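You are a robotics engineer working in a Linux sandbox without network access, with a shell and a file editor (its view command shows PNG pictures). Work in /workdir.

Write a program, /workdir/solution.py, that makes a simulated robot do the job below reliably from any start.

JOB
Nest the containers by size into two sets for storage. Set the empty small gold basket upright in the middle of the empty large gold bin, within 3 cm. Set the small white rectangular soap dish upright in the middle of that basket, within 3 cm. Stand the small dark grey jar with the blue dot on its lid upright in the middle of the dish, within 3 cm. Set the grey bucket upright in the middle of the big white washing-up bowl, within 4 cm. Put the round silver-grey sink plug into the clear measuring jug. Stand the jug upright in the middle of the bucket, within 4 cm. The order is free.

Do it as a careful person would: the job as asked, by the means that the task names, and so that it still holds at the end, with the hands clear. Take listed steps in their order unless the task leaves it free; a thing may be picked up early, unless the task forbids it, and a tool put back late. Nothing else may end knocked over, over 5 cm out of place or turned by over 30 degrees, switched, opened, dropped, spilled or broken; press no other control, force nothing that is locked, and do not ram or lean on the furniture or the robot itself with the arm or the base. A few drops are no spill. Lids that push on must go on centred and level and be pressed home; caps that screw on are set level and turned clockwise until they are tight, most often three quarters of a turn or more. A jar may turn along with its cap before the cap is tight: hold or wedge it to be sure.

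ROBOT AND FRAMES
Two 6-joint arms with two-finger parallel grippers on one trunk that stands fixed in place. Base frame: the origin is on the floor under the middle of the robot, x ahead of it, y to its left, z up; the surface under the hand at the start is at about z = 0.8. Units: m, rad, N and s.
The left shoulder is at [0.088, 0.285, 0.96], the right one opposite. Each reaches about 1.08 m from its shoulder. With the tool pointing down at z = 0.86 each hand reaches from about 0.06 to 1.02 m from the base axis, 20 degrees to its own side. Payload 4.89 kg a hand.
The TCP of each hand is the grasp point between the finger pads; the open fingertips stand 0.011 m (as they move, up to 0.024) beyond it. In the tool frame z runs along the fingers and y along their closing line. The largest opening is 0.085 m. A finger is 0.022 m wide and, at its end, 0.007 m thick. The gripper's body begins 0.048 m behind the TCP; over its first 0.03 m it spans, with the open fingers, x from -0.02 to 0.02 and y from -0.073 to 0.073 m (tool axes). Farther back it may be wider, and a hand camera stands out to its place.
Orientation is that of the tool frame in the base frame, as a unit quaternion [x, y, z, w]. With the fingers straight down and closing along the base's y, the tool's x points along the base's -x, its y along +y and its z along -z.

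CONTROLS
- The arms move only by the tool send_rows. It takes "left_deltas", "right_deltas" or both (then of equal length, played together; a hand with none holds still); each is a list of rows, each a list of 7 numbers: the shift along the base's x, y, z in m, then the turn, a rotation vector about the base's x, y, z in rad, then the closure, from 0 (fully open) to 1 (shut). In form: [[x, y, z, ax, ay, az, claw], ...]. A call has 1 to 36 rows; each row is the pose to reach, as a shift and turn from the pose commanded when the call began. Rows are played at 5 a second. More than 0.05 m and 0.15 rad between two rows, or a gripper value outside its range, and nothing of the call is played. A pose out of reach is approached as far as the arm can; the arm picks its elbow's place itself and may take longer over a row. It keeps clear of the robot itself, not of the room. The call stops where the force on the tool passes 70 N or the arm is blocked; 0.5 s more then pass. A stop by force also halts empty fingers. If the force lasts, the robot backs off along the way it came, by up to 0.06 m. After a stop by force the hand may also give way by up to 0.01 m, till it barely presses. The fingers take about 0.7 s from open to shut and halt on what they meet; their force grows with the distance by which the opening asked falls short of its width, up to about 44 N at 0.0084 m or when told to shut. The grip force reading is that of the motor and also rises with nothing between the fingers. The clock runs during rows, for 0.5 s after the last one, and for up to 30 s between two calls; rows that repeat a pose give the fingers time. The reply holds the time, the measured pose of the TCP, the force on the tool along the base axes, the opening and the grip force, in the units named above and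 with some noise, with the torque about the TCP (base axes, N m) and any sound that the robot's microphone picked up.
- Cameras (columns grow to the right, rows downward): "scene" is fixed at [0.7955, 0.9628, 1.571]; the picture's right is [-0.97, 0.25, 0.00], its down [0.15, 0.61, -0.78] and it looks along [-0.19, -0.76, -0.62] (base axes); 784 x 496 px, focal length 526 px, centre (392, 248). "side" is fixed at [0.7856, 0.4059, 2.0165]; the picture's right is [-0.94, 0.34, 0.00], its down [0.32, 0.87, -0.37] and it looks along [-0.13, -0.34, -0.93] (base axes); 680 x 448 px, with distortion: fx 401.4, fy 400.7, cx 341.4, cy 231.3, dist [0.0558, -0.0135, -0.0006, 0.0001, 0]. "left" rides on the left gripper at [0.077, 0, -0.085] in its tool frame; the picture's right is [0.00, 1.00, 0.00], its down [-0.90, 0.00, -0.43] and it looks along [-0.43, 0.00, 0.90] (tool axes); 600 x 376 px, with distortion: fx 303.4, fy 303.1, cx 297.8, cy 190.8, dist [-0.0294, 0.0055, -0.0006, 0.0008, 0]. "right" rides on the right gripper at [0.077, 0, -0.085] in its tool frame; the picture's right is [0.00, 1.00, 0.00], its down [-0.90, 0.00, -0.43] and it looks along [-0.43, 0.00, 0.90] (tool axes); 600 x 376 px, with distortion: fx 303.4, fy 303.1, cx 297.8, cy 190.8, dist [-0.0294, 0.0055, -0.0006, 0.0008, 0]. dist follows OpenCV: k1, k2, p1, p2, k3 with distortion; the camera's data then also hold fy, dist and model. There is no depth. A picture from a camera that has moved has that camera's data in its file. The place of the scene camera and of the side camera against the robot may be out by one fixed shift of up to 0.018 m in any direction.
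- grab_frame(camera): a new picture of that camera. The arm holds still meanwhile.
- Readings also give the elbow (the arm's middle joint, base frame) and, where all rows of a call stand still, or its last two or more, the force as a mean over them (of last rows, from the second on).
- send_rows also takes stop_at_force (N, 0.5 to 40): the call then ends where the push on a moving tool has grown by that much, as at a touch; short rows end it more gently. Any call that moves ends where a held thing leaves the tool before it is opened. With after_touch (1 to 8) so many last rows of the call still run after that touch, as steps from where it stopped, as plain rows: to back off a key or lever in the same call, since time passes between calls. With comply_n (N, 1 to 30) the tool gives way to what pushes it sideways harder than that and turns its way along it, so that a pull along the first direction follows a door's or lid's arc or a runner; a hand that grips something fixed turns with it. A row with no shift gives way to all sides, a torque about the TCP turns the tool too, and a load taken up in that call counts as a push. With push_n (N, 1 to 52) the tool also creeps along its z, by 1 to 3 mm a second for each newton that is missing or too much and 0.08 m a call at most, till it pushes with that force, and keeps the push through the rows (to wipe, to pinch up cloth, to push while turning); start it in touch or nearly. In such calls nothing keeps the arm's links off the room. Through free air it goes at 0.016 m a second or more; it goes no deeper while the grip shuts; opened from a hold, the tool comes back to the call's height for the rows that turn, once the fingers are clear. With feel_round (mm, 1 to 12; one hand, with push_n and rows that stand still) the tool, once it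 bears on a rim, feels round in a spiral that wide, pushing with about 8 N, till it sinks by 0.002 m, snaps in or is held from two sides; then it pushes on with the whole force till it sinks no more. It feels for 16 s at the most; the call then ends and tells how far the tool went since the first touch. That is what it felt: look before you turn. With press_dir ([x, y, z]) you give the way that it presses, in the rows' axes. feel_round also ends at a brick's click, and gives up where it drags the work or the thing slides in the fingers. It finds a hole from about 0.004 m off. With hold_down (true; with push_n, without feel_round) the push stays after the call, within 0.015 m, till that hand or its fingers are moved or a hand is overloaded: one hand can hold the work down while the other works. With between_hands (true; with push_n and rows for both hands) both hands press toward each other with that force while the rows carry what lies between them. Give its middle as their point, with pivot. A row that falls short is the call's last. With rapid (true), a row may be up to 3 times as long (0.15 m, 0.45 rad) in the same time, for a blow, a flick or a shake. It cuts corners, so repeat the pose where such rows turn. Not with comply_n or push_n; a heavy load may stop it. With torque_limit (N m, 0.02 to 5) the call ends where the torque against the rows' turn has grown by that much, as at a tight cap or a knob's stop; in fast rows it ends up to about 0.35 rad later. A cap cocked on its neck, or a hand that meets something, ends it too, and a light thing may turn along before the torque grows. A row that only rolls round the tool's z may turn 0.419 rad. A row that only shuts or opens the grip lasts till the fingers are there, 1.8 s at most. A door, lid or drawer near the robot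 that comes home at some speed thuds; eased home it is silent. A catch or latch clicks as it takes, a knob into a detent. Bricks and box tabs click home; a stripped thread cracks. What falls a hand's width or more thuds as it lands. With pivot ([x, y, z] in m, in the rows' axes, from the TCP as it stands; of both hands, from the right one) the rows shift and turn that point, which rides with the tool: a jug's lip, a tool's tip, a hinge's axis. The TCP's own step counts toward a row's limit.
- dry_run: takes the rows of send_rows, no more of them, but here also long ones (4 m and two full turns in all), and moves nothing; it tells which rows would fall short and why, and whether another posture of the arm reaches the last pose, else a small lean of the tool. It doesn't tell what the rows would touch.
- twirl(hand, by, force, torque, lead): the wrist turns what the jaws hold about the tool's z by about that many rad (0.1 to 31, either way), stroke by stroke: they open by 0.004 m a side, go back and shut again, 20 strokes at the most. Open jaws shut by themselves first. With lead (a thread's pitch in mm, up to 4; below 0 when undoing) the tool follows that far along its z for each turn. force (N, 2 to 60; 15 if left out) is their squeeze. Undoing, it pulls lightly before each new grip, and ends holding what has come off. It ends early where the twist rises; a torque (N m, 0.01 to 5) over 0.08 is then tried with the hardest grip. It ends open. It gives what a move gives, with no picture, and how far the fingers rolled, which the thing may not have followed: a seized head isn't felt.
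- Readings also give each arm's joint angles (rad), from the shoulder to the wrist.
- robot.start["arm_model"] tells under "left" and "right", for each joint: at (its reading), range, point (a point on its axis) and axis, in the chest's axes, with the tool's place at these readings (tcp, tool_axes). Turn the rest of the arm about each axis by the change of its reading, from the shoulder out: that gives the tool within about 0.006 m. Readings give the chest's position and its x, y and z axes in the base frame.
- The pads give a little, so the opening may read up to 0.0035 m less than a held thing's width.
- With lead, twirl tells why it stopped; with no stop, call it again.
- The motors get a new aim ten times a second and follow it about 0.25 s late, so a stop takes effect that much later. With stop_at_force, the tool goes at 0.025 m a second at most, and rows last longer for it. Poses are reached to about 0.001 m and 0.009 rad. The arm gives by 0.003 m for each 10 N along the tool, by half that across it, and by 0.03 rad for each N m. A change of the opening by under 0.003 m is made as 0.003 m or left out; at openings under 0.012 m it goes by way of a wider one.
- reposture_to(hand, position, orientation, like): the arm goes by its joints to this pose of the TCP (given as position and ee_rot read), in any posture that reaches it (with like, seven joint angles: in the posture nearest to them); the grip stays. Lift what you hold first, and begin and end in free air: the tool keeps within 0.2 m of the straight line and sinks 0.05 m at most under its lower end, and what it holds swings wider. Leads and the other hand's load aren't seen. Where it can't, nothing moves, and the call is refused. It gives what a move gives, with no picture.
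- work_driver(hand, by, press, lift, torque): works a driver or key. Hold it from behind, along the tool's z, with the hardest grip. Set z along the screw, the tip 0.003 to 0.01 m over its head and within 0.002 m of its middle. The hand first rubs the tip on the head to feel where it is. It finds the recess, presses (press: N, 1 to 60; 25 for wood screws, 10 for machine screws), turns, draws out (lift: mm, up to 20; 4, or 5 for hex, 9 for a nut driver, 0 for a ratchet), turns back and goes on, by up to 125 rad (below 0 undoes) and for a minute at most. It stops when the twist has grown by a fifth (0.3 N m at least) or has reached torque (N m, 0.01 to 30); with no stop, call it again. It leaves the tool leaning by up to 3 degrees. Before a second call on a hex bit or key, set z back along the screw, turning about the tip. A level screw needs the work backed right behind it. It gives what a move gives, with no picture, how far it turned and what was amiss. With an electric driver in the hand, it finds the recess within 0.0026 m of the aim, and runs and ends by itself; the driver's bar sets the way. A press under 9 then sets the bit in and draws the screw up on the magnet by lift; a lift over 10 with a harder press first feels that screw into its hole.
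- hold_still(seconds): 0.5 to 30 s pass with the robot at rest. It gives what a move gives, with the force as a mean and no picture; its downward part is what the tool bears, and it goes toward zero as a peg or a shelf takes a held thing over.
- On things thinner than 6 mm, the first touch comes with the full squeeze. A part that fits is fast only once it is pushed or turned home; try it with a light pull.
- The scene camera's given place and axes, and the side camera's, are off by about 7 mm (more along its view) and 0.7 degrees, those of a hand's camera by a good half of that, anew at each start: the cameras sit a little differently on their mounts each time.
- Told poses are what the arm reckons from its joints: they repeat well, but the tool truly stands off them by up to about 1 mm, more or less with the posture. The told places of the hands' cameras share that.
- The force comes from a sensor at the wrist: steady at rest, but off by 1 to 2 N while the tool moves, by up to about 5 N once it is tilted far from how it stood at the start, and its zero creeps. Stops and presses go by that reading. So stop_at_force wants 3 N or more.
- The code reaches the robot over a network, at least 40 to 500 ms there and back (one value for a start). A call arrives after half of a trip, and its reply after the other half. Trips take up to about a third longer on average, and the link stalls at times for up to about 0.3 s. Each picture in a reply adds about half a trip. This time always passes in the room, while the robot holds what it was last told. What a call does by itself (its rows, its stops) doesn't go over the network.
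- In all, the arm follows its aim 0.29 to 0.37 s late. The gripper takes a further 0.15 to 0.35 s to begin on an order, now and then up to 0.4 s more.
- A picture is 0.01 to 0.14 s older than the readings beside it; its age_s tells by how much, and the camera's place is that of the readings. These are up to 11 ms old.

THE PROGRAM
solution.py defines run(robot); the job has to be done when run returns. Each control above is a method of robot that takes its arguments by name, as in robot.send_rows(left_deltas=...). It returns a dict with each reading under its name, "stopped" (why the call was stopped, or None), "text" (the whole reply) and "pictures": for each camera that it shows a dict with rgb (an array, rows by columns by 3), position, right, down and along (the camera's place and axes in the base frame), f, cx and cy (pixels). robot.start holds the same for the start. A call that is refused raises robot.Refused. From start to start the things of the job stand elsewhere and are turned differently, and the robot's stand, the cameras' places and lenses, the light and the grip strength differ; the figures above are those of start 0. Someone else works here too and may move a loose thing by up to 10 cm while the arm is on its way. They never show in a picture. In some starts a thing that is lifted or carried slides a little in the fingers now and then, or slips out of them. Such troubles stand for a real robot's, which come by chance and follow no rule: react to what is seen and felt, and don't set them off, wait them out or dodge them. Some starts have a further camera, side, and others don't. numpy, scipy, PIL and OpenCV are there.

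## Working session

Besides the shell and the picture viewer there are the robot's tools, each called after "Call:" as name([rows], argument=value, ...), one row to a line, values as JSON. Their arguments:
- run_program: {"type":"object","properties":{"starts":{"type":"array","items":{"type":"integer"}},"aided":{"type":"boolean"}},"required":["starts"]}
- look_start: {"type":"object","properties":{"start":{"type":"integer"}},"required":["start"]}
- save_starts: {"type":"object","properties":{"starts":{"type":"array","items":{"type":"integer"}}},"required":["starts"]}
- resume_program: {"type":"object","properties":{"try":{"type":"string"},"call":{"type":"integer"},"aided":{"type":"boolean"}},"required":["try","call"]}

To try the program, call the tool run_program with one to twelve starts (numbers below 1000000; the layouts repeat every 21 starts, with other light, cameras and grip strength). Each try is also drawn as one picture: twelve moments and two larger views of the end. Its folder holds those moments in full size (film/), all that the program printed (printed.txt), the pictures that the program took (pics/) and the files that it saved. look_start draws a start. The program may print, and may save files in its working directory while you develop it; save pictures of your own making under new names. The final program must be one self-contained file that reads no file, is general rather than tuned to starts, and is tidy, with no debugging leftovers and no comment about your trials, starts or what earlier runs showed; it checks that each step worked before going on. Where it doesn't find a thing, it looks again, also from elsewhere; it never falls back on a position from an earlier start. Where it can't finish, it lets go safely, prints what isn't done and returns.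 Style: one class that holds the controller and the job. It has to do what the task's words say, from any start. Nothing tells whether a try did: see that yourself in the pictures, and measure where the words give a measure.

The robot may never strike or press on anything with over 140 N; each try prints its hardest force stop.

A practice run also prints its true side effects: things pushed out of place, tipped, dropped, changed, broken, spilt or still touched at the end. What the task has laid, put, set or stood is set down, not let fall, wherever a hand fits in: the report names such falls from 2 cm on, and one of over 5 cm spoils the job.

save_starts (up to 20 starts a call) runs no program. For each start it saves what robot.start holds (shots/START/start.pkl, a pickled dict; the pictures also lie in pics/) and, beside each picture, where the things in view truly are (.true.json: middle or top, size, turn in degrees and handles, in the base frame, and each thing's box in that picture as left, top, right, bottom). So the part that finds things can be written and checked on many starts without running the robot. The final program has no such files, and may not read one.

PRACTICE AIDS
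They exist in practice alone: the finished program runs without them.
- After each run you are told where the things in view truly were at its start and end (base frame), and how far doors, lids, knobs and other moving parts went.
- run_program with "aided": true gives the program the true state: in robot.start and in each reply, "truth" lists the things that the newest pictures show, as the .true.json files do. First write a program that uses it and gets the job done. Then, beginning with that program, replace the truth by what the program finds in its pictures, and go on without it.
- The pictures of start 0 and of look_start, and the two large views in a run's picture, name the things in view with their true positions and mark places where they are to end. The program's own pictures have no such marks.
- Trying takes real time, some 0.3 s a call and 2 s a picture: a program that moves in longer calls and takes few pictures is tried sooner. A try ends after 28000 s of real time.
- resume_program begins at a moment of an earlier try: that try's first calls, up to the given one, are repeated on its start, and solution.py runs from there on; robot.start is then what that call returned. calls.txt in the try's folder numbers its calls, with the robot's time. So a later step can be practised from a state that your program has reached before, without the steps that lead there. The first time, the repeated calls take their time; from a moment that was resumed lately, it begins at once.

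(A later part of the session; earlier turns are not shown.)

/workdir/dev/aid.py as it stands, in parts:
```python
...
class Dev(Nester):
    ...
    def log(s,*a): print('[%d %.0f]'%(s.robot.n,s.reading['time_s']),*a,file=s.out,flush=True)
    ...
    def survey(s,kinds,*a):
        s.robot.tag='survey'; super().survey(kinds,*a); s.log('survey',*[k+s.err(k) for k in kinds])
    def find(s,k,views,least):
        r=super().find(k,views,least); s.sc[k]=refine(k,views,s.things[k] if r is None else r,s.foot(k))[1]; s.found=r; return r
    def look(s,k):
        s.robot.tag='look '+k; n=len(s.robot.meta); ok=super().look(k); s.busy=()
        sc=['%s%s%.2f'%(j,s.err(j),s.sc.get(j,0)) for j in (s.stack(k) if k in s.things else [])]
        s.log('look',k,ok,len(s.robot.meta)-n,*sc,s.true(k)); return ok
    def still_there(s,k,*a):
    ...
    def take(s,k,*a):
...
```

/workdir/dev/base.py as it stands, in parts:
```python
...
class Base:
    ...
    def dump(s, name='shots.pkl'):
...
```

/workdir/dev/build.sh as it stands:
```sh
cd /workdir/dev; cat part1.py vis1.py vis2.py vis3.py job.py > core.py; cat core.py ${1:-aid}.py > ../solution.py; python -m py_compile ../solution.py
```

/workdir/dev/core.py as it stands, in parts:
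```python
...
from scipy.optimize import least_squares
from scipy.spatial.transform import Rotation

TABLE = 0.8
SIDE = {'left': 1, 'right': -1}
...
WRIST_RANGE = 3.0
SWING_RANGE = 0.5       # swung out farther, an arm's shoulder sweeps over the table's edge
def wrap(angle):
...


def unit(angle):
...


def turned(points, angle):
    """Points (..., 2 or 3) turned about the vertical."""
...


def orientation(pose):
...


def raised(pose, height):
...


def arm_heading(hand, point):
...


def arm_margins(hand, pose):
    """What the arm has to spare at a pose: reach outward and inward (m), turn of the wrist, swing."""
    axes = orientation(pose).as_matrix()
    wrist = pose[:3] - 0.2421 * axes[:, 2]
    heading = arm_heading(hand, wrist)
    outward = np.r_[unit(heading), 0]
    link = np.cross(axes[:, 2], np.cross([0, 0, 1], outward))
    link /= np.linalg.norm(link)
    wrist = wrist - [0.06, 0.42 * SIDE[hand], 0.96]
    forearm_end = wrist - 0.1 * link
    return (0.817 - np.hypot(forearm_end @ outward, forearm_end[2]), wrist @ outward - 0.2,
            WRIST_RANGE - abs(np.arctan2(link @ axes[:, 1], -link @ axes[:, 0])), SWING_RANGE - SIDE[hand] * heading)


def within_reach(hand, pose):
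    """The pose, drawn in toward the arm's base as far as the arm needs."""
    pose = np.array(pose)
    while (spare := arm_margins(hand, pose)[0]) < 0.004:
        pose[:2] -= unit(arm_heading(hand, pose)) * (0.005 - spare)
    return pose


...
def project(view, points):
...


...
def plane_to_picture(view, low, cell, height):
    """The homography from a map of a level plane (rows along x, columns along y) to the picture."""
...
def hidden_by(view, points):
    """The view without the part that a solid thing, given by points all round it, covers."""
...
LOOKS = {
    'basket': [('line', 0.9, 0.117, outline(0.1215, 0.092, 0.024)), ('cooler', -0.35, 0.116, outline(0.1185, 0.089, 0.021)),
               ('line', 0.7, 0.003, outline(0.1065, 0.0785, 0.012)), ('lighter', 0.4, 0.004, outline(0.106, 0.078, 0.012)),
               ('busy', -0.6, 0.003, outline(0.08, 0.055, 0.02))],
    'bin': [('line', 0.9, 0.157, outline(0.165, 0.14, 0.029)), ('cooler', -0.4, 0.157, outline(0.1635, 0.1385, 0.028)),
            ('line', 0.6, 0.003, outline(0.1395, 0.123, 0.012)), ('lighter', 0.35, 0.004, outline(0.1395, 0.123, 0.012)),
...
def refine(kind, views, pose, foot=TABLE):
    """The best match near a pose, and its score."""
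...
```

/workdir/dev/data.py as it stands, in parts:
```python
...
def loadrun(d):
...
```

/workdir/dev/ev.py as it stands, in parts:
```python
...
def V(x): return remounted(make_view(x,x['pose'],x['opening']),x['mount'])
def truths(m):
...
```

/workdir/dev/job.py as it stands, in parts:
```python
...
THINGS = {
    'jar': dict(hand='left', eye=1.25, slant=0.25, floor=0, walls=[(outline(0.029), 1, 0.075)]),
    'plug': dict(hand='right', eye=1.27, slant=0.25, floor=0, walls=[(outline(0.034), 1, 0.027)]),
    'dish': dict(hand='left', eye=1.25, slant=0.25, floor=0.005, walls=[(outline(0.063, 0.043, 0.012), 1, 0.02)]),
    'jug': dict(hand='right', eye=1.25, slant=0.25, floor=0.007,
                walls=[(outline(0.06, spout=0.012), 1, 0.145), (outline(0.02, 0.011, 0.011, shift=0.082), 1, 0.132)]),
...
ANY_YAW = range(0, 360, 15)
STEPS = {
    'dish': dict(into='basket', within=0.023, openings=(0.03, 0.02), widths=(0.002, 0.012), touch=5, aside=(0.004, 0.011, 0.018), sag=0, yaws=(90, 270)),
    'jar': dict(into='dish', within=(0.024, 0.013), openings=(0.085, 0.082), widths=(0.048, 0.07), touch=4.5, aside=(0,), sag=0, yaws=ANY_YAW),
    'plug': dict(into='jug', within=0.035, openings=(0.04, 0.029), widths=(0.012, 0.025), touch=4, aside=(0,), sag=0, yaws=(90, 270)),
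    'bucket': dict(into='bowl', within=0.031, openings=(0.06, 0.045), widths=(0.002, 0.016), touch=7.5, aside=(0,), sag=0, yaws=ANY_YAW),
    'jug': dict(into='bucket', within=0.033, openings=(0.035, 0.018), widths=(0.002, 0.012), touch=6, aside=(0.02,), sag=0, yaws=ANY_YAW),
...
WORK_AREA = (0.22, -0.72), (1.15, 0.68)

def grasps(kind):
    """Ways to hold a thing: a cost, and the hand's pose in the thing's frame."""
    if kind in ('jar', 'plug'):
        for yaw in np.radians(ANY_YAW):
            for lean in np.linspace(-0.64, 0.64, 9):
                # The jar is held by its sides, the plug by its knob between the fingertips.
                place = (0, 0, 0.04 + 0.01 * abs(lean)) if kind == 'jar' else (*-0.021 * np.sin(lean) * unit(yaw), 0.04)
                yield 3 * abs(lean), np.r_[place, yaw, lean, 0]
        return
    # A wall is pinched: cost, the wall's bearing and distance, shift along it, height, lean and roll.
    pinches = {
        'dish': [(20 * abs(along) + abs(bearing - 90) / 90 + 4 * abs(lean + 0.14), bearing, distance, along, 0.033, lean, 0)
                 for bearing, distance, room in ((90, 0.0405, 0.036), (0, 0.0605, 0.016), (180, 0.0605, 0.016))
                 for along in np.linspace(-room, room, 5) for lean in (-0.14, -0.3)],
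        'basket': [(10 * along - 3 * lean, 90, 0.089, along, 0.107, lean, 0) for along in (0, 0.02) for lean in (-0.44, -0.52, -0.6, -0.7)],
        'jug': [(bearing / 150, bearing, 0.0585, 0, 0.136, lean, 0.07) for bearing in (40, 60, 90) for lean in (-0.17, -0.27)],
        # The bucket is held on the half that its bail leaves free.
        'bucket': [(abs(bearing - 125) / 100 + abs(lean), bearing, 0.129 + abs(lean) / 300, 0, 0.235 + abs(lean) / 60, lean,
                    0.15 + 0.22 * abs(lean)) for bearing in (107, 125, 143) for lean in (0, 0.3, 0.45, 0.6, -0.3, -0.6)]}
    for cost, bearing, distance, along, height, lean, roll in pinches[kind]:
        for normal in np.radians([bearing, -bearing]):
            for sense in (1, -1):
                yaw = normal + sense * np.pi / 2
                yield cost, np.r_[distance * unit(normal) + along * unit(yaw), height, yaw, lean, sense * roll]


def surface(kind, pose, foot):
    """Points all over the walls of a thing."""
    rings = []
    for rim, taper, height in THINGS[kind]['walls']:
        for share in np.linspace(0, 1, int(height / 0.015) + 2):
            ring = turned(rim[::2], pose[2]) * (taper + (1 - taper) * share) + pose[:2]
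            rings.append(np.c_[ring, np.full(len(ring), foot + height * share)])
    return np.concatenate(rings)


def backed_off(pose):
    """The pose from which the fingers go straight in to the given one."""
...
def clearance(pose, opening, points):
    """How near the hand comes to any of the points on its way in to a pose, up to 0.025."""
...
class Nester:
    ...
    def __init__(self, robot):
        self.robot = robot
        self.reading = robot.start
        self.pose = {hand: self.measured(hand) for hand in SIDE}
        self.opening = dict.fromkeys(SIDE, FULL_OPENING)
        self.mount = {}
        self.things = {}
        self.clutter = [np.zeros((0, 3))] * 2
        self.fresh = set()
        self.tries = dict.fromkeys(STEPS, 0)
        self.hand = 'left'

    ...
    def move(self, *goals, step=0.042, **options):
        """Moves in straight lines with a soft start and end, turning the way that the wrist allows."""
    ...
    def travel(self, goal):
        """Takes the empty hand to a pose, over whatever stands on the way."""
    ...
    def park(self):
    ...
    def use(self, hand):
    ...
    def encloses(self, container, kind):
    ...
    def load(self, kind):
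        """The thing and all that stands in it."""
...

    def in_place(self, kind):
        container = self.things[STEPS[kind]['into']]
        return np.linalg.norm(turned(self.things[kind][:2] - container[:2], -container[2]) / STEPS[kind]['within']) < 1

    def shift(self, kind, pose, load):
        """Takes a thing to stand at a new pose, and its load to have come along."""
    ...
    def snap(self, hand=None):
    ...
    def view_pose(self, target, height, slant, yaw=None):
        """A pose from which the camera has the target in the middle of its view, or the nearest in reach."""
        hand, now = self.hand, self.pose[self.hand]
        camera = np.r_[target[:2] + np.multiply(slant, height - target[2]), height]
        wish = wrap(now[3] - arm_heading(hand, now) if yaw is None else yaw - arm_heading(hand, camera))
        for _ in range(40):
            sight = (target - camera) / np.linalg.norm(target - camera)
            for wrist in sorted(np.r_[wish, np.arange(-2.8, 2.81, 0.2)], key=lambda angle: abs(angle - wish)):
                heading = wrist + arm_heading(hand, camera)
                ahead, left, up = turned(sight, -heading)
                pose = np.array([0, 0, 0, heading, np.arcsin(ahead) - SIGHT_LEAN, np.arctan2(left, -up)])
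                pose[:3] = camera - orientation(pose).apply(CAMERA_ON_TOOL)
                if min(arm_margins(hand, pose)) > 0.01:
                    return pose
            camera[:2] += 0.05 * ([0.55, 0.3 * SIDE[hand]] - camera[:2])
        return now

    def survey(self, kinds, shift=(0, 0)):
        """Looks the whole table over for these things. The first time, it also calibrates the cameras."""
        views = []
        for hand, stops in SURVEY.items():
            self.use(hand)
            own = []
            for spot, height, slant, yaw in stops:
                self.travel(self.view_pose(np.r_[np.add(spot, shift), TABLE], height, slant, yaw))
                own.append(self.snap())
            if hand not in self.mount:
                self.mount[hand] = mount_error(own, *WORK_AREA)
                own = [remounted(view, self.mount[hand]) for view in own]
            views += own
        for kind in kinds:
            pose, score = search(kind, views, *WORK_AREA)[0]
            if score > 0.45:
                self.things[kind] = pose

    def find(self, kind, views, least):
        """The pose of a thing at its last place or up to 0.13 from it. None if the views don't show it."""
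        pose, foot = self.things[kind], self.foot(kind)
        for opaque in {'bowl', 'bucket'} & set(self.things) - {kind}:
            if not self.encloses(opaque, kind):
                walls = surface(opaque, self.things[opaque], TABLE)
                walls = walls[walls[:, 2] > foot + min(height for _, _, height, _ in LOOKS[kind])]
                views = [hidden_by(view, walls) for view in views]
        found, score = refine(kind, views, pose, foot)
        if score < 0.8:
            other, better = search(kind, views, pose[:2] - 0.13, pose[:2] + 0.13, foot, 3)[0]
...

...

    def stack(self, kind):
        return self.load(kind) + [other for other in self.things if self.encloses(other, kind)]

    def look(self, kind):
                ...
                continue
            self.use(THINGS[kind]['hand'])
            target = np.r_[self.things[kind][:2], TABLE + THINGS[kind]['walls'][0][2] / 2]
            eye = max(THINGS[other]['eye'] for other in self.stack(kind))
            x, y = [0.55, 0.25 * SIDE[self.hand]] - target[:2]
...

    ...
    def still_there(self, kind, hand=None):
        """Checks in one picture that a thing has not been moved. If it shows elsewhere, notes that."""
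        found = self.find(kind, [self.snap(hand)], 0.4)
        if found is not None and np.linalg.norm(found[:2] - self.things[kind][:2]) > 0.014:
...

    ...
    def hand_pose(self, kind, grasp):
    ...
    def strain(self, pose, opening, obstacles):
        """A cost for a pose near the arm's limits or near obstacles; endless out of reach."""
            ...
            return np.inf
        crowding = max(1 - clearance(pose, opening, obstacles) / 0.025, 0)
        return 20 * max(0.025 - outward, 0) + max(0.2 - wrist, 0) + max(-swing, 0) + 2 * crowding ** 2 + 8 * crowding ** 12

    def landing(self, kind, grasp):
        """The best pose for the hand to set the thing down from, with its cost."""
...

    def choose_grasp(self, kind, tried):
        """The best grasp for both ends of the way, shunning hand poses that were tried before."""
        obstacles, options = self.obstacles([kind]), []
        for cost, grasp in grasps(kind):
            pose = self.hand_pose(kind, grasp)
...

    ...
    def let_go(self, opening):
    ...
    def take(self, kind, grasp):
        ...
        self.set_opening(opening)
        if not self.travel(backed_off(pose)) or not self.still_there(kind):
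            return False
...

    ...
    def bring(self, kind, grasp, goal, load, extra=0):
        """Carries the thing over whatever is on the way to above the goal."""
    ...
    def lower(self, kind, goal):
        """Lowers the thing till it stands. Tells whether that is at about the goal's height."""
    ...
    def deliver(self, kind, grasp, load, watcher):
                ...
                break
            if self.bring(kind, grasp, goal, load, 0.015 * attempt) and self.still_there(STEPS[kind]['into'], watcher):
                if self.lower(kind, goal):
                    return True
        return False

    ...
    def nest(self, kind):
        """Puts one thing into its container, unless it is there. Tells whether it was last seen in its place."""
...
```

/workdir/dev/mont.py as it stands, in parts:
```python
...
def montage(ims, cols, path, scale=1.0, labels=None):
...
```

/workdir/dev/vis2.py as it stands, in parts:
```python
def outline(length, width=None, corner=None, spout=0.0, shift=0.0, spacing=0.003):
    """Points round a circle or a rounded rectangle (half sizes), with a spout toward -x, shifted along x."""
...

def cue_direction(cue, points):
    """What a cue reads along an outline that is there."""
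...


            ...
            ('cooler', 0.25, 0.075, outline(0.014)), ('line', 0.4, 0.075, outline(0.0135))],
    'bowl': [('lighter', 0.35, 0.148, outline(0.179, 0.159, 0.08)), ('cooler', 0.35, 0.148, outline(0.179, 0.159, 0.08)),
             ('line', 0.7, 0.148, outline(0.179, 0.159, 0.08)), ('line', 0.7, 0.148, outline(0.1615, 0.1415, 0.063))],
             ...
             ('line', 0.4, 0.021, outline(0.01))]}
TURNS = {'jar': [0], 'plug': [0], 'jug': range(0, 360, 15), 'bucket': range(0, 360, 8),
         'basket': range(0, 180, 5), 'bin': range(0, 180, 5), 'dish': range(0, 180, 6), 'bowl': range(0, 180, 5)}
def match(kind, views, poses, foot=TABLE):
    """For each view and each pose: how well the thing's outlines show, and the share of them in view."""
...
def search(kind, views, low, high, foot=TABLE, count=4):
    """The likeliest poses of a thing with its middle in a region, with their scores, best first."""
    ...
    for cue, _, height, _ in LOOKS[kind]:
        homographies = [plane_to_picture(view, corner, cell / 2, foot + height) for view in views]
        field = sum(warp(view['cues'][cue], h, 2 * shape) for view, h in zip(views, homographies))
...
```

View /workdir/runs/015_start73/film.png

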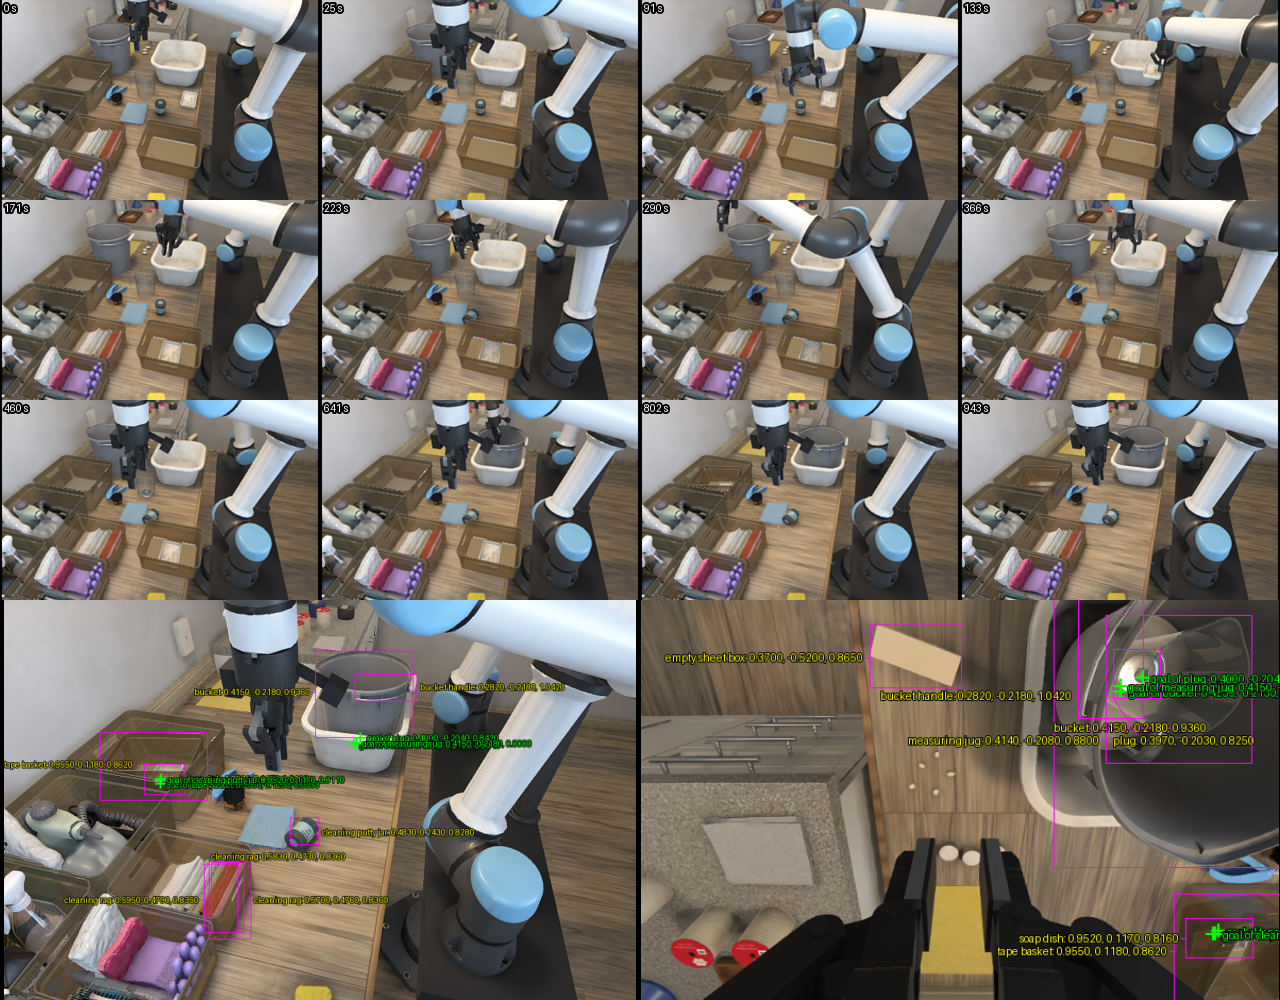

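```bash
cd /workdir/dev; cat data.py; cat > e5.py <<'E'
exec(open('ev.py').read())
m=truths(loadrun('015_start73'))
xs=[x for x in m if x['tag']=='look jar']
print([x['call'] for x in xs])
for t in xs[4]['truth']:
    if 'putty' in t['name']: print(t)
ims=[]
for x in xs[:2]+xs[3:13]:
    v=V(x); im=cv2.undistort(x['rgb'],v['lens'],np.array(x['dist'],float))
    u=project(v,np.r_[x['TT']['jar'][:2],0.83]).astype(int)
    ims.append(cv2.resize(cv2.getRectSubPix(im,(100,100),(float(u[0]),float(u[1]))),None,fx=3,fy=3,interpolation=cv2.INTER_CUBIC))
montage(ims,4,'../view/a.png')
E
python e5.py
```

```text
import pickle, glob, json, os, cv2, numpy as np
NAMES={'tape basket':'basket','party goods bin':'bin','soap dish':'dish','cleaning putty jar':'jar','bucket':'bucket','washing up bowl':'bowl','plug':'plug','measuring jug':'jug','empty sheet box':'box'}
def conv(truth):
    out={}
    for t in truth or []:
        k=NAMES.get(t['name'])
        if not k or ('centre' not in t and k!='bin'): continue
        c=np.array(t.get('centre') or t['top']); yaw=np.radians(t['yaw']+{'basket':90,'bin':90,'bucket':-90}.get(k,0))
        if k=='jug': c[:2]-=0.0145*np.array([np.cos(yaw),np.sin(yaw)])
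        out[k]=np.array([c[0],c[1],yaw])
    return out
def loadrun(d):
    d='/workdir/runs/'+d
    meta=pickle.load(open(d+'/meta.pkl','rb'))
    files=sorted((f for f in glob.glob(d+'/pics/*.png') if not os.path.basename(f).startswith('000')),key=lambda f:int(os.path.basename(f).split('_')[0]))
    assert len(files)==len(meta),(len(files),len(meta))
    for m,f in zip(meta,files):
        m['rgb']=np.ascontiguousarray(cv2.imread(f)[...,::-1]); m['T']=conv(m['truth']); m['file']=f
    return meta
[56, 58, 60, 77, 79, 81, 83, 85, 87, 277, 279, 281, 283, 285, 287]
{'name': 'cleaning putty jar', 'centre': [0.483, 0.243, 0.828], 'size': [0.054, 0.054, 0.07], 'yaw': -20.0, 'tilt': 88, 'foot_top_z': [0.789, 0.867]}
{'name': 'cleaning putty jar lid', 'centre': [0.493, 0.275, 0.829], 'size': [0.058, 0.058, 0.013], 'yaw': -20.0, 'tilt': 88, 'foot_top_z': [0.788, 0.87]}
```

View /workdir/view/a.png

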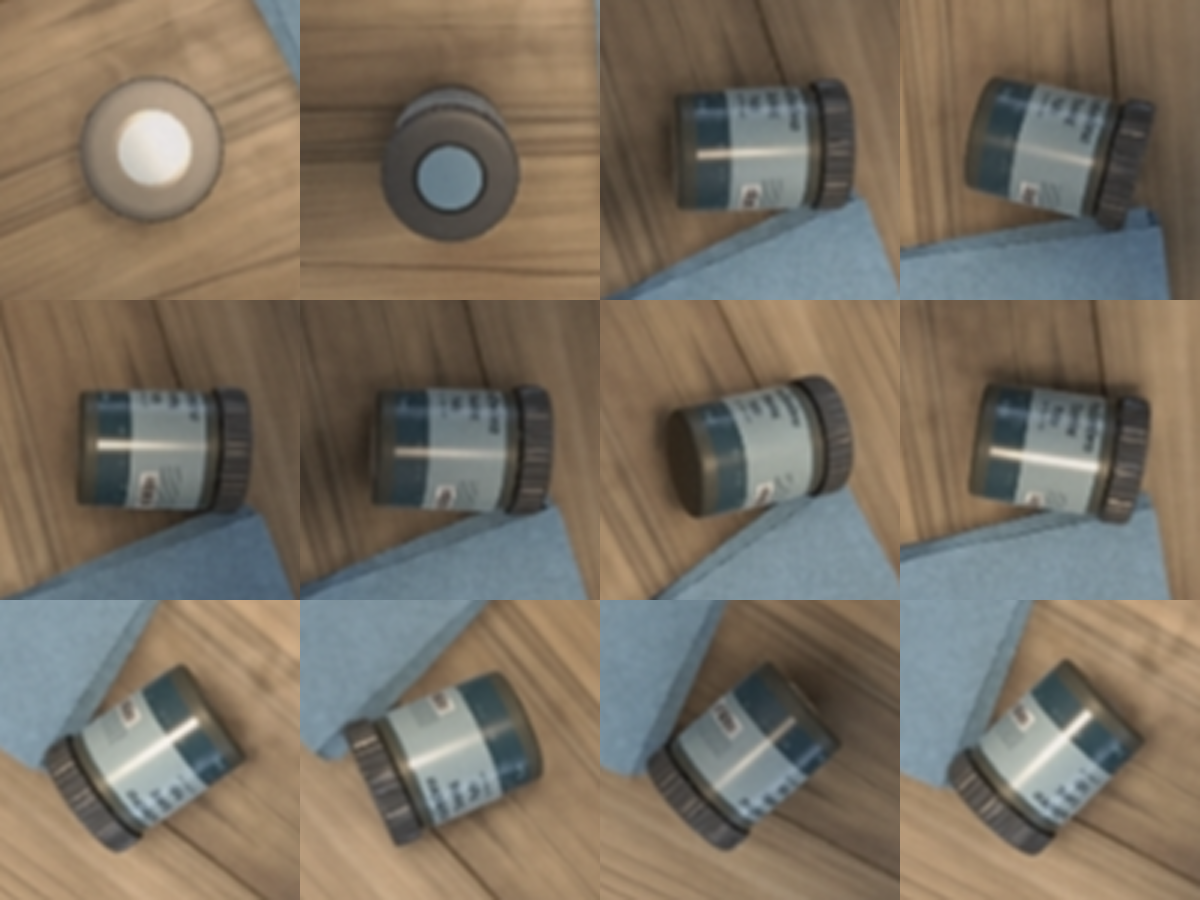

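```bash
cd /workdir/dev; cat > e6.py <<'E'
exec(open('ev.py').read())
m=truths(loadrun('015_start73'))
xs=[x for x in m if x['tag']=='look jar'][3:]
c=np.array([0.483,0.243]); yaw=np.radians(70+1.5)
s=np.arange(-0.044,0.05,0.002); T=[];C=[]
for x in xs[::1]:
    v=V(x)
    for y in (-0.014,0.014):
        P=np.c_[turned(np.c_[s,np.full(len(s),y)],yaw)+c,np.full(len(s),0.828+0.023)]
        u=project(v,P).astype(np.float32)[None]
        T.append(cv2.remap(v['tone'],u,None,1)[0]); C.append(cv2.remap(v['coolness'],u,None,1)[0])
for a,t,cc in zip(s,np.mean(T,0),np.mean(C,0)): print('%.3f %.2f %.2f'%(a,t,cc),end=' | ')
E
python e6.py
```

```text
-0.044 4.57 -0.37 | -0.042 4.52 -0.37 | -0.040 4.50 -0.36 | -0.038 4.48 -0.34 | -0.036 4.41 -0.30 | -0.034 4.35 -0.22 | -0.032 4.44 -0.14 | -0.030 4.46 -0.10 | -0.028 4.46 0.03 | -0.026 4.42 0.20 | -0.024 4.42 0.28 | -0.022 4.43 0.28 | -0.020 4.44 0.28 | -0.018 4.45 0.27 | -0.016 4.43 0.27 | -0.014 4.54 0.21 | -0.012 5.07 0.08 | -0.010 5.10 0.06 | -0.008 5.11 0.05 | -0.006 5.13 0.03 | -0.004 5.14 0.03 | -0.002 5.15 0.04 | 0.000 5.10 0.05 | 0.002 5.04 0.06 | 0.004 5.01 0.07 | 0.006 5.00 0.07 | 0.008 5.01 0.07 | 0.010 5.08 0.06 | 0.012 5.08 0.06 | 0.014 4.93 0.08 | 0.016 4.96 0.08 | 0.018 5.11 0.06 | 0.020 4.71 0.04 | 0.022 4.48 -0.05 | 0.024 4.46 -0.09 | 0.026 3.98 -0.14 | 0.028 4.31 -0.10 | 0.030 4.51 -0.09 | 0.032 4.51 -0.10 | 0.034 4.52 -0.10 | 0.036 4.52 -0.09 | 0.038 4.50 -0.11 | 0.040 4.63 -0.18 | 0.042 4.85 -0.24 | 0.044 4.87 -0.27 | 0.046 4.90 -0.27 | 0.048 4.89 -0.28 | 
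```

```bash
cd /workdir/dev; cp job.py job_015.bak; python - <<'E'
s=open('vis2.py').read()
s=s.replace('''def cue_direction(''','''def girdle(start, end, radius=0.027):
    """The heights and the outline of a band over a cylinder that lies along x."""
    points = outline((end - start) / 2, radius, 0.002, shift=(end + start) / 2)
    return radius + np.sqrt(np.maximum(radius ** 2 - points[:, 1] ** 2, 0)), points


def cue_direction(''')
s=s.replace('''    'bowl': [('lighter', 0.35''','''    'toppled jar': [('lighter', 0.5, *girdle(-0.013, 0.0197)), ('cooler', 0.4, *girdle(-0.028, 0.02)),
                    ('lighter', -0.3, *girdle(-0.035, -0.013)), ('cooler', 0.3, *girdle(-0.028, -0.013)),
                    ('lighter', -0.3, *girdle(0.02, 0.04, 0.029))],
    'bowl': [('lighter', 0.35''')
s=s.replace("TURNS = {'jar': [0], ","TURNS = {'jar': [0], 'toppled jar': range(0, 360, 10), ")
s=s.replace("plane_to_picture(view, corner, cell / 2, foot + height)","plane_to_picture(view, corner, cell / 2, foot + np.mean(height))")
open('vis2.py','w').write(s)
E
sh build.sh; cat > e7.py <<'E'
exec(open('ev.py').read())
m=truths(loadrun('015_start73'))
xs=[x for x in m if x['tag']=='look jar']
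t=np.array([0.483,0.243,np.radians(71.5)]); K='toppled jar'
for i in range(0,len(xs),3):
    vs=[V(x) for x in xs[i:i+3]]; p=xs[i]['things']['jar'][:2]
    r=search(K,vs,p-0.2,p+0.2)
    print(i,[(np.round(q-t,3).tolist(),round(s,2)) for q,s in r[:3]],'flip %.2f'%max(match(K,vs,[t+[*(0.005*k*unit(t[2])),np.pi] for k in range(-4,5)])[0].mean(0)), 'upright',[round(s,2) for q,s in search('jar',vs,p-0.13,p+0.13)[:2]])
xs=[x for x in m if x['tag']=='survey']
for i in range(0,len(xs),10):
    vs=[V({**x,'mount':m[-1]['mount'] if x['mount'] is None else x['mount']}) for x in xs[i:i+10]]; t0=time.time()
    print([(np.round(q-t,3).tolist(),round(s,2)) for q,s in search(K,vs,*WORK_AREA)],time.time()-t0)
E
python e7.py
```

```text
0 [([-0.033, -0.067, 0.27], np.float64(0.52)), ([0.071, -0.064, 0.344], np.float64(0.32)), ([0.132, -0.058, 3.454], np.float64(0.31))] flip 0.05 upright [np.float64(1.02), np.float64(0.18)]
3 [([-0.001, 0.0, 0.006], np.float64(1.46)), ([0.025, -0.006, 0.185], np.float64(0.44)), ([0.057, 0.016, 1.973], np.float64(0.42))] flip 0.63 upright [np.float64(0.2), np.float64(0.17)]
6 [([-0.0, 0.001, 0.015], np.float64(1.38)), ([-0.0, 0.0, 0.016], np.float64(1.38)), ([-0.122, 0.13, 3.539], np.float64(0.37))] flip 0.54 upright [np.float64(0.23), np.float64(0.22)]
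9 [([-0.001, 0.0, 0.006], np.float64(1.46)), ([0.025, -0.006, 0.164], np.float64(0.45)), ([0.057, 0.016, 1.968], np.float64(0.41))] flip 0.63 upright [np.float64(0.2), np.float64(0.16)]
12 [([-0.001, 0.0, 0.016], np.float64(1.38)), ([-0.0, 0.001, 0.015], np.float64(1.38)), ([-0.001, 0.001, 0.021], np.float64(1.37))] flip 0.55 upright [np.float64(0.23), np.float64(0.22)]
[([0.656, 0.316, 0.238], np.float64(0.43)), ([0.648, 0.317, 0.423], np.float64(0.42)), ([0.598, 0.436, 0.302], np.float64(0.37)), ([0.649, 0.276, 3.867], np.float64(0.28))] 3.9323787689208984
[([0.0, 0.0, 0.006], np.float64(1.37)), ([0.528, 0.102, 0.593], np.float64(0.54)), ([0.641, 0.335, 0.958], np.float64(0.44)), ([0.677, 0.305, 3.888], np.float64(0.31))] 3.0340158939361572
[([-0.0, 0.0, 0.006], np.float64(1.36)), ([0.642, -0.897, 2.85], np.float64(0.52)), ([0.435, 0.128, 0.291], np.float64(0.45)), ([0.448, 0.126, 0.206], np.float64(0.43))] 3.754024028778076
[([-0.001, 0.0, 0.016], np.float64(1.4)), ([0.631, -0.896, 3.014], np.float64(0.45)), ([0.631, -0.897, 9.293], np.float64(0.45)), ([0.024, -0.005, 0.196], np.float64(0.43))] 3.308051347732544
[([-0.001, 0.0, 0.006], np.float64(1.42)), ([0.448, 0.119, 0.302], np.float64(0.55)), ([0.435, 0.119, 0.344], np.float64(0.49)), ([0.678, 0.304, 3.856], np.float64(0.3))] 3.5393030643463135
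[([-0.001, 0.0, 0.006], np.float64(1.47)), ([0.083, -0.542, -1.269], np.float64(0.7)), ([0.083, -0.563, -1.333], np.float64(0.62)), ([0.084, -0.517, -1.216], np.float64(0.55))] 3.9582340717315674
[([-0.001, 0.0, 0.016], np.float64(1.4)), ([0.223, -0.16, 4.756], np.float64(0.58)), ([0.219, -0.168, 4.75], np.float64(0.53)), ([0.266, -0.185, 4.681], np.float64(0.45))] 3.353672981262207
```

```bash
cd /workdir/dev; python - <<'E'
s=open('vis2.py').read()
s=s.replace('''[('lighter', 0.5, *girdle(-0.013, 0.0197)), ('cooler', 0.4, *girdle(-0.028, 0.02)),
                    ('lighter', -0.3, *girdle(-0.035, -0.013)), ('cooler', 0.3, *girdle(-0.028, -0.013)),
                    ('lighter', -0.3, *girdle(0.02, 0.04, 0.029))]''','''[('lighter', 0.33, *girdle(-0.013, 0.0197)), ('cooler', 0.27, *girdle(-0.028, 0.02)),
                    ('lighter', -0.2, *girdle(-0.035, -0.013)), ('cooler', 0.2, *girdle(-0.028, -0.013)),
                    ('lighter', -0.2, *girdle(0.02, 0.04, 0.029))]''')
open('vis2.py','w').write(s)

s=open('part1.py').read()
a=s.index('def arm_margins'); b=s.index('def within_reach')
s=s[:a]+'''def wrist_joints(hand, pose):
    """The middles of the wrist's three joints, from the hand inward."""
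    outer = pose[:3] - orientation(pose).apply([0, 0, 0.2421])
    across = np.r_[unit(arm_heading(hand, outer) + np.pi / 2), 0]
    link = np.cross(pose[:3] - outer, across)
    middle = outer - 0.1 * link / np.linalg.norm(link)
    return np.array([outer, middle, middle + 0.1271 * SIDE[hand] * across])


def arm_margins(hand, pose):
    """What the arm has to spare at a pose: reach outward and inward (m), turn of the wrist, swing."""
    outer, middle, inner = wrist_joints(hand, pose)
    shoulder, heading = [0.06, 0.42 * SIDE[hand], 0.96], arm_heading(hand, outer)
    ahead, left, _ = orientation(pose).inv().apply(middle - outer)
    return (0.817 - np.linalg.norm(inner - shoulder), (outer - shoulder)[:2] @ unit(heading) - 0.2,
            WRIST_RANGE - abs(np.arctan2(left, ahead)), SWING_RANGE - SIDE[hand] * heading)


'''+s[b:]
open('part1.py','w').write(s)

s=open('job.py').read()
def rep(a,b):
    global s
    assert s.count(a)==1,(a,s.count(a))
    s=s.replace(a,b)
rep('''def grasps(kind):
    """Ways to hold a thing: a cost, and the hand's pose in the thing's frame."""
''','''def grasps(kind):
    """Ways to hold a thing: a cost, and the hand's pose in the thing's frame."""
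    if kind == 'toppled jar':
        # A hand that leans over the lid can stand the jar up; a steeper one can only fetch it from a tight spot.
        for lean in (0.45, 0.6, 0.75, -0.75, -0.9):
            yield abs(lean - 0.7) / 2, np.array([0.007, 0, 0.03, np.pi * (lean > 0), lean, 0])
        for yaw, lean in product((0, np.pi), (-0.15, -0.3)):
            yield 5, np.array([0, 0, 0.03, yaw, lean, 0])
        return
''')
rep('''        self.things = {}
''','''        self.things = {}
        self.form = {kind: kind for kind in THINGS}
        self.origin = {}
''')
rep('''        container = self.things[STEPS[kind]['into']]
        return np.linalg.norm(turned(self.things[kind][:2] - container[:2], -container[2]) / STEPS[kind]['within']) < 1
''','''        container = self.things[STEPS[kind]['into']]
        offset = turned(self.things[kind][:2] - container[:2], -container[2])
        return self.upright(kind) and np.linalg.norm(offset / STEPS[kind]['within']) < 1
''')
rep('''    def in_place(self, kind):''','''    def upright(self, kind):
        return self.form[kind] == kind

    def in_place(self, kind):''')
rep('''            pose, score = search(kind, views, *WORK_AREA)[0]
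''','''            pose, score = max((search(form, views, *WORK_AREA)[0] for form in forms(kind)), key=lambda entry: entry[1])
''')
rep('''def surface(kind''','''def forms(kind):
    return [form for form in (kind, 'toppled ' + kind) if form in LOOKS]


def surface(kind''')
a=s.index('    def find(self'); b=s.index('    def stack(self')
s=s[:a]+'''    def find(self, kind, form, views, least):
        """The pose of a thing at its last place or up to 0.13 from it. None if the views don't show it."""
        pose, foot = self.things[kind], self.foot(kind)
        for opaque in {'bowl', 'bucket'} & set(self.things) - {kind}:
            if not self.encloses(opaque, kind):
                walls = surface(opaque, self.things[opaque], TABLE)
                walls = walls[walls[:, 2] > foot + min(np.min(height) for _, _, height, _ in LOOKS[form])]
                views = [hidden_by(view, walls) for view in views]
        found, score = refine(form, views, pose, foot)
        if score < 0.8:
            other, better = search(form, views, pose[:2] - 0.13, pose[:2] + 0.13, foot, 3)[0]
            if better > max(score, least) + 0.15:
                found, score = other, better
        # A thing that was moved between the pictures is missing from the last one.
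        last, seen = match(form, views[-1:], [found], foot)
        return found if score > least and last.item() >= 0.45 * score * seen.item() else None

    def locate(self, kind, views, least):
        """Brings the known pose of a thing up to date. Tells whether the views show it."""
        foot = self.foot(kind)
        for form in forms(kind):
            found = self.find(kind, form, views, least)
            if found is not None:
                moved = np.linalg.norm(found[:2] - self.things[kind][:2]) > 0.015
                self.shift(kind, np.r_[found[:2], self.things[kind][2]], self.load(kind) if moved else [kind])
                self.things[kind], self.form[kind] = found, form
                if self.foot(kind) != foot:
                    self.things[kind] = refine(form, views, found, self.foot(kind))[0]
                return True
        return False

'''+s[b:]
rep("found = self.find(kind, [self.snap(hand)], 0.4)","found = self.find(kind, kind, [self.snap(hand)], 0.4)")
rep('''        crowding = max(1 - clearance(pose, opening, obstacles) / 0.025, 0)
''','''        joints = wrist_joints(self.hand, pose)
        wrist_room = min(cdist(joints, obstacles).min(initial=1), joints[:, 2].min() - TABLE - 0.06) - 0.06
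        crowding = 1 - np.clip(wrist_room, 0, clearance(pose, opening, obstacles)) / 0.025
''')
a=s.index('    def landing(self'); b=s.index('    def choose_grasp(self')
s=s[:a]+'''    def berths(self, kind, grasp):
        """Poses for the hand to set the thing down from, each with a cost."""
        if not self.upright(kind):
            # The toppled jar goes back to where it stood, turned onto its foot if the grasp allows.
            height, lean = grasp[2], grasp[4]
            if abs(lean) > 0.4:
                height, lean = 0.035 + grasp[0], lean - np.sign(lean) * np.pi / 2
            for heading in np.radians(ANY_YAW):
                yield 0, np.r_[self.origin[kind], TABLE + height, heading, lean, 0]
            return
        step = STEPS[kind]
        into = step['into']
        x, y, yaw = self.things[into]
        floor = self.foot(into) + THINGS[into]['floor']
        for heading, aside in product(yaw + np.radians(step['yaws']), step['aside']):
            grip = grasp[:2] * (1 - aside / max(np.linalg.norm(grasp[:2]), 0.01))
            pose = np.r_[turned(grip, heading - grasp[3]) + [x, y], floor + grasp[2], heading, grasp[4:]]
            if kind == 'plug':
                # The knuckles do not fit into the jug; they come deepest along its spout.
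                pose = np.r_[[x, y] - 0.004 * unit(yaw), floor + 0.08, heading, 0, 0]
            entry = arm_margins(self.hand, raised(pose, pose[2] + THINGS[into]['walls'][0][2]))[0]
            yield 20 * max(-entry - 0.01, 0) + 60 * (aside - step['aside'][0]), pose

    def landing(self, kind, grasp):
        """The best pose for the hand to set the thing down from, with its cost."""
        obstacles = self.obstacles(self.load(kind) + ['jug'] * (kind == 'plug'))
        start, options = self.hand_pose(kind, grasp), []
        for cost, pose in self.berths(kind, grasp):
            turn = wrap(pose[3] - arm_heading(self.hand, pose)) - wrap(start[3] - arm_heading(self.hand, start))
            options.append((cost + 0.08 * abs(turn) + self.strain(pose, STEPS[kind]['openings'][1], obstacles), pose))
        return min(options, key=lambda option: option[0])

'''+s[b:]
rep("for cost, grasp in grasps(kind):","for cost, grasp in grasps(self.form[kind]):")
rep("if not self.travel(backed_off(pose)) or not self.still_there(kind):","if not self.travel(backed_off(pose)) or self.upright(kind) and not self.still_there(kind):")
rep('''            if self.bring(kind, grasp, goal, load, 0.015 * attempt) and self.still_there(STEPS[kind]['into'], watcher):
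                if self.lower(kind, goal):
                    return True
''','''            if (self.bring(kind, grasp, goal, load, 0.015 * attempt)
                    and (not self.upright(kind) or self.still_there(STEPS[kind]['into'], watcher)) and self.lower(kind, goal)):
                return True
''')
rep('''            self.use(THINGS[kind]['hand'])
            grasp = self.choose''','''            self.use(THINGS[kind]['hand'])
            self.origin.setdefault(kind, self.things[kind][:2])
            grasp = self.choose''')
open('job.py','w').write(s)
s=open('part1.py').read()
s=s.replace("from scipy.spatial.transform","from scipy.spatial.distance import cdist\nfrom scipy.spatial.transform")
open('part1.py','w').write(s)
s=open('aid.py').read()
s=s.replace('''    def find(s,k,views,least):
        r=super().find(k,views,least); s.sc[k]=refine(k,views''','''    def find(s,k,form,views,least):
        r=super().find(k,form,views,least); s.sc[k]=refine(form,views''')
s=s.replace("s.log('look',k,ok,","s.log('look',s.form[k],ok,")
open('aid.py','w').write(s)
E
cp core.py core_old.py; sh build.sh; cat > t10.py <<'E'
import numpy as np, time
A={};B={}; exec(open('core_old.py').read(),A); exec(open('core.py').read(),B)
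r=np.random.default_rng(0); w=0
for _ in range(500):
    p=np.r_[r.uniform([0.3,-0.5,0.8],[1,0.5,1.4]),r.uniform(-3,3),r.uniform(-1,1,2)*[1,0.5]]; h=r.choice(['left','right'])
    w=np.maximum(w,np.abs(np.subtract(A['arm_margins'](h,p),B['arm_margins'](h,p))))
print(w)
for M in A,B:
    t=time.time(); [M['arm_margins'](h,p) for _ in range(1000)]; print(time.time()-t)
E
python t10.py; python tp.py
```

```text
[5.24495099e-03 0.00000000e+00 1.33226763e-15 0.00000000e+00]
0.15550470352172852
0.22525906562805176
0 dis y-1.6>-1.6 l-0.14 c25/14 r460 | jar y0.0>0.5 l0.00 c25/15 r405 | plu y0.8>1.6 l0.00 c25/0 r75 | buc y0.3>0.2 l0.60 c25/25 r37 b107 | jug y-2.3>-2.7 l-0.17 c25/10 r90 b-40 | bas y0.0>-2.9 l-0.44 c25/9 r39 | [ 0.65  0.21  1.32  0.74 -0.78 -0.51] | [ 0.89 -0.14  1.31 -1.84 -0.95  0.14] 9s
2 dis y-1.6>-1.6 l-0.14 c25/14 r456 | jar y0.0>0.5 l0.00 c25/15 r389 | plu y-2.3>-1.6 l0.00 c25/0 r108 | buc y0.9>1.2 l0.00 c25/25 r16 b-125 | jug y0.9>0.7 l-0.17 c25/10 r32 b-40 | bas y0.0>-2.9 l-0.44 c25/9 r30 | [ 0.64  0.23  1.32  0.77 -0.8  -0.49] | [ 0.89 -0.19  1.31 -1.9  -0.96  0.09] 9s
4 dis y-1.6>-1.6 l-0.14 c25/14 r459 | jar y-1.0>-0.5 l0.00 c25/15 r389 | plu y0.9>1.7 l0.00 c15/0 r142 | buc y0.3>0.2 l0.60 c25/25 r43 b107 | jug y-0.8>-1.2 l-0.17 c25/10 r47 b40 | bas y0.0>-2.9 l-0.44 c25/9 r30 | [ 0.61  0.19  1.34  0.13 -0.43 -0.69] | [ 0.89 -0.19  1.31 -1.9  -0.96  0.09] 10s
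6 dis y-1.6>-1.6 l-0.14 c25/14 r342 | jar y1.6>2.6 l0.00 c16/15 r369 | plu y-2.4>-1.6 l0.00 c25/0 r139 | buc y-0.9>-1.0 l0.00 c25/25 r105 b125 | jug y-0.9>-1.1 l-0.17 c25/10 r44 b40 | bas y0.0>-2.9 l-0.52 c25/10 r32 | [ 0.66  0.2   1.32  0.9  -0.86 -0.42] | [ 0.88 -0.24  1.31 -1.96 -0.96  0.04] 10s
8 dis y1.6>1.6 l-0.14 c25/14 r561 | jar y-1.3>-0.8 l-0.16 c15/13 r429 | plu y-2.7>-1.6 l0.00 c25/0 r110 | buc y0.3>0.1 l0.45 c25/25 r51 b107 | jug y0.9>0.6 l-0.17 c25/10 r40 b-40 | bas y0.0>-2.9 l-0.44 c25/9 r88 | [ 0.63  0.24  1.33  0.41 -0.6  -0.64] | [ 0.85 -0.14  1.31 -1.63 -0.9   0.3 ] 10s
10 dis y-1.6>-1.6 l-0.14 c22/14 r455 | jar y-0.3>0.5 l0.00 c25/15 r456 | plu y-2.6>-1.6 l0.00 c25/0 r214 | buc y0.6>0.5 l0.45 c25/25 r45 b125 | jug y0.9>0.5 l-0.17 c25/10 r138 b-40 | bas y0.0>-2.9 l-0.44 c25/9 r113 | [ 0.52  0.16  1.34 -0.06 -0.3  -0.71] | [ 0.82 -0.24  1.32 -1.36 -0.8   0.47] 12s
12 dis y-1.6>-1.6 l-0.14 c25/14 r512 | jar y-1.0>-0.5 l0.00 c25/15 r413 | plu y-2.7>-1.9 l0.00 c25/0 r218 | buc y0.3>0.2 l0.30 c25/25 r26 b107 | jug y0.6>0.5 l-0.17 c25/10 r146 b-40 | bas y0.0>-2.9 l-0.44 c25/9 r66 | [ 0.64  0.15  1.32  0.64 -0.73 -0.56] | [ 0.86 -0.24  1.31 -1.56 -0.88  0.35] 9s
14 dis y-1.6>-1.6 l-0.14 c25/14 r399 | jar y0.0>0.5 l0.00 c25/15 r369 | plu y0.6>1.6 l0.00 c25/0 r139 | buc y0.3>0.2 l0.60 c25/25 r46 b107 | jug y0.9>0.4 l-0.17 c25/10 r59 b-40 | bas y0.0>-2.9 l-0.52 c25/10 r32 | [ 0.64  0.14  1.32  0.61 -0.72 -0.57] | [ 0.88 -0.24  1.31 -1.96 -0.96  0.04] 13s
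16 dis y-1.6>-1.6 l-0.14 c25/14 r410 | jar y-0.3>0.5 l0.00 c25/15 r413 | plu y-2.6>-1.6 l0.00 c25/0 r181 | buc y0.3>0.3 l0.30 c25/25 r26 b107 | jug y0.8>0.5 l-0.17 c25/10 r127 b-40 | bas y0.0>-2.9 l-0.44 c25/9 r66 | [ 0.62  0.15  1.33  0.17 -0.45 -0.69] | [ 0.86 -0.24  1.31 -1.56 -0.88  0.35] 11s
19 dis y-1.6>-1.6 l-0.14 c25/14 r570 | jar y1.6>2.6 l0.00 c25/15 r452 | plu y-2.7>-1.6 l0.00 c25/0 r110 | buc y0.3>0.2 l0.45 c25/25 r51 b107 | jug y0.9>0.7 l-0.17 c25/10 r40 b-40 | bas y0.0>-2.9 l-0.44 c25/9 r88 | [ 0.59  0.24  1.34 -0.05 -0.32 -0.71] | [ 0.85 -0.14  1.31 -1.63 -0.9   0.3 ] 8s
```

```bash
cd /workdir/dev; cat > x1.tail <<'E'

_grasps=grasps
def run(robot):
    global grasps
    d=Dev(robot); r=np.random.default_rng(int(robot.start['pictures']['left']['rgb'].sum()))
    try:
        d.survey(THINGS)
        def odd(kind):
            for c,g in _grasps(kind):
                if kind=='dish' and abs(np.arctan2(abs(g[1]),g[0])-np.pi/2)<0.9: continue
                if kind=='plug' and not pl-0.05<abs(g[4])<pl+0.05: continue
                if kind=='jar' and not jl-0.05<abs(g[4])<jl+0.05: continue
                yield c,g
        pl=r.choice([0.32,0.48,0.64]); jl=r.choice([0,0.32,0.48]); d.log('leans',pl,jl)
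        grasps=odd
        d.nest('dish'); d.look('jar'); d.origin['jar']=d.things['jar'][:2]
        g=[g for c,g in _grasps('jar') if abs(g[4])<0.01][0]; g[3]=r.uniform(-0.5,1.5); d.grasp=g
        d.take('jar',g); p=d.pose['left'].copy(); inb=r.random()<0.3
        q=p.copy(); q[2]=1.05; d.move(q,step=0.02)
        q[4]=-1.0; q[3]=r.uniform(-3,3) 
        if inb: q[:2]=d.things['basket'][:2]+[0,0.0]; q[3]=d.things['basket'][2]; q[4]=-0.9
        else: q[:2]+=r.uniform(-0.04,0.04,2); q[3]=r.uniform(1.2,3.2)*r.choice([-1,1])
        d.move(q,step=0.02); q[2]=0.93 if inb else 0.87; d.move(q,step=0.005,stop_at_force=5)
        d.log('drop',inb,np.round(d.pose['left'],2)); d.let_go(0.085); d.fresh.clear()
        if inb: d.things['jar']=np.r_[q[:2],0]
        d.log('result',d.nest('jar'),d.nest('plug')); d.park()
    except Exception: d.log(traceback.format_exc()); print('CRASH')
    pickle.dump(d.robot.meta,open('meta.pkl','wb'))
E
cat aid.py x1.tail > x1.py; sh build.sh x1
```

```text
(no output)
```

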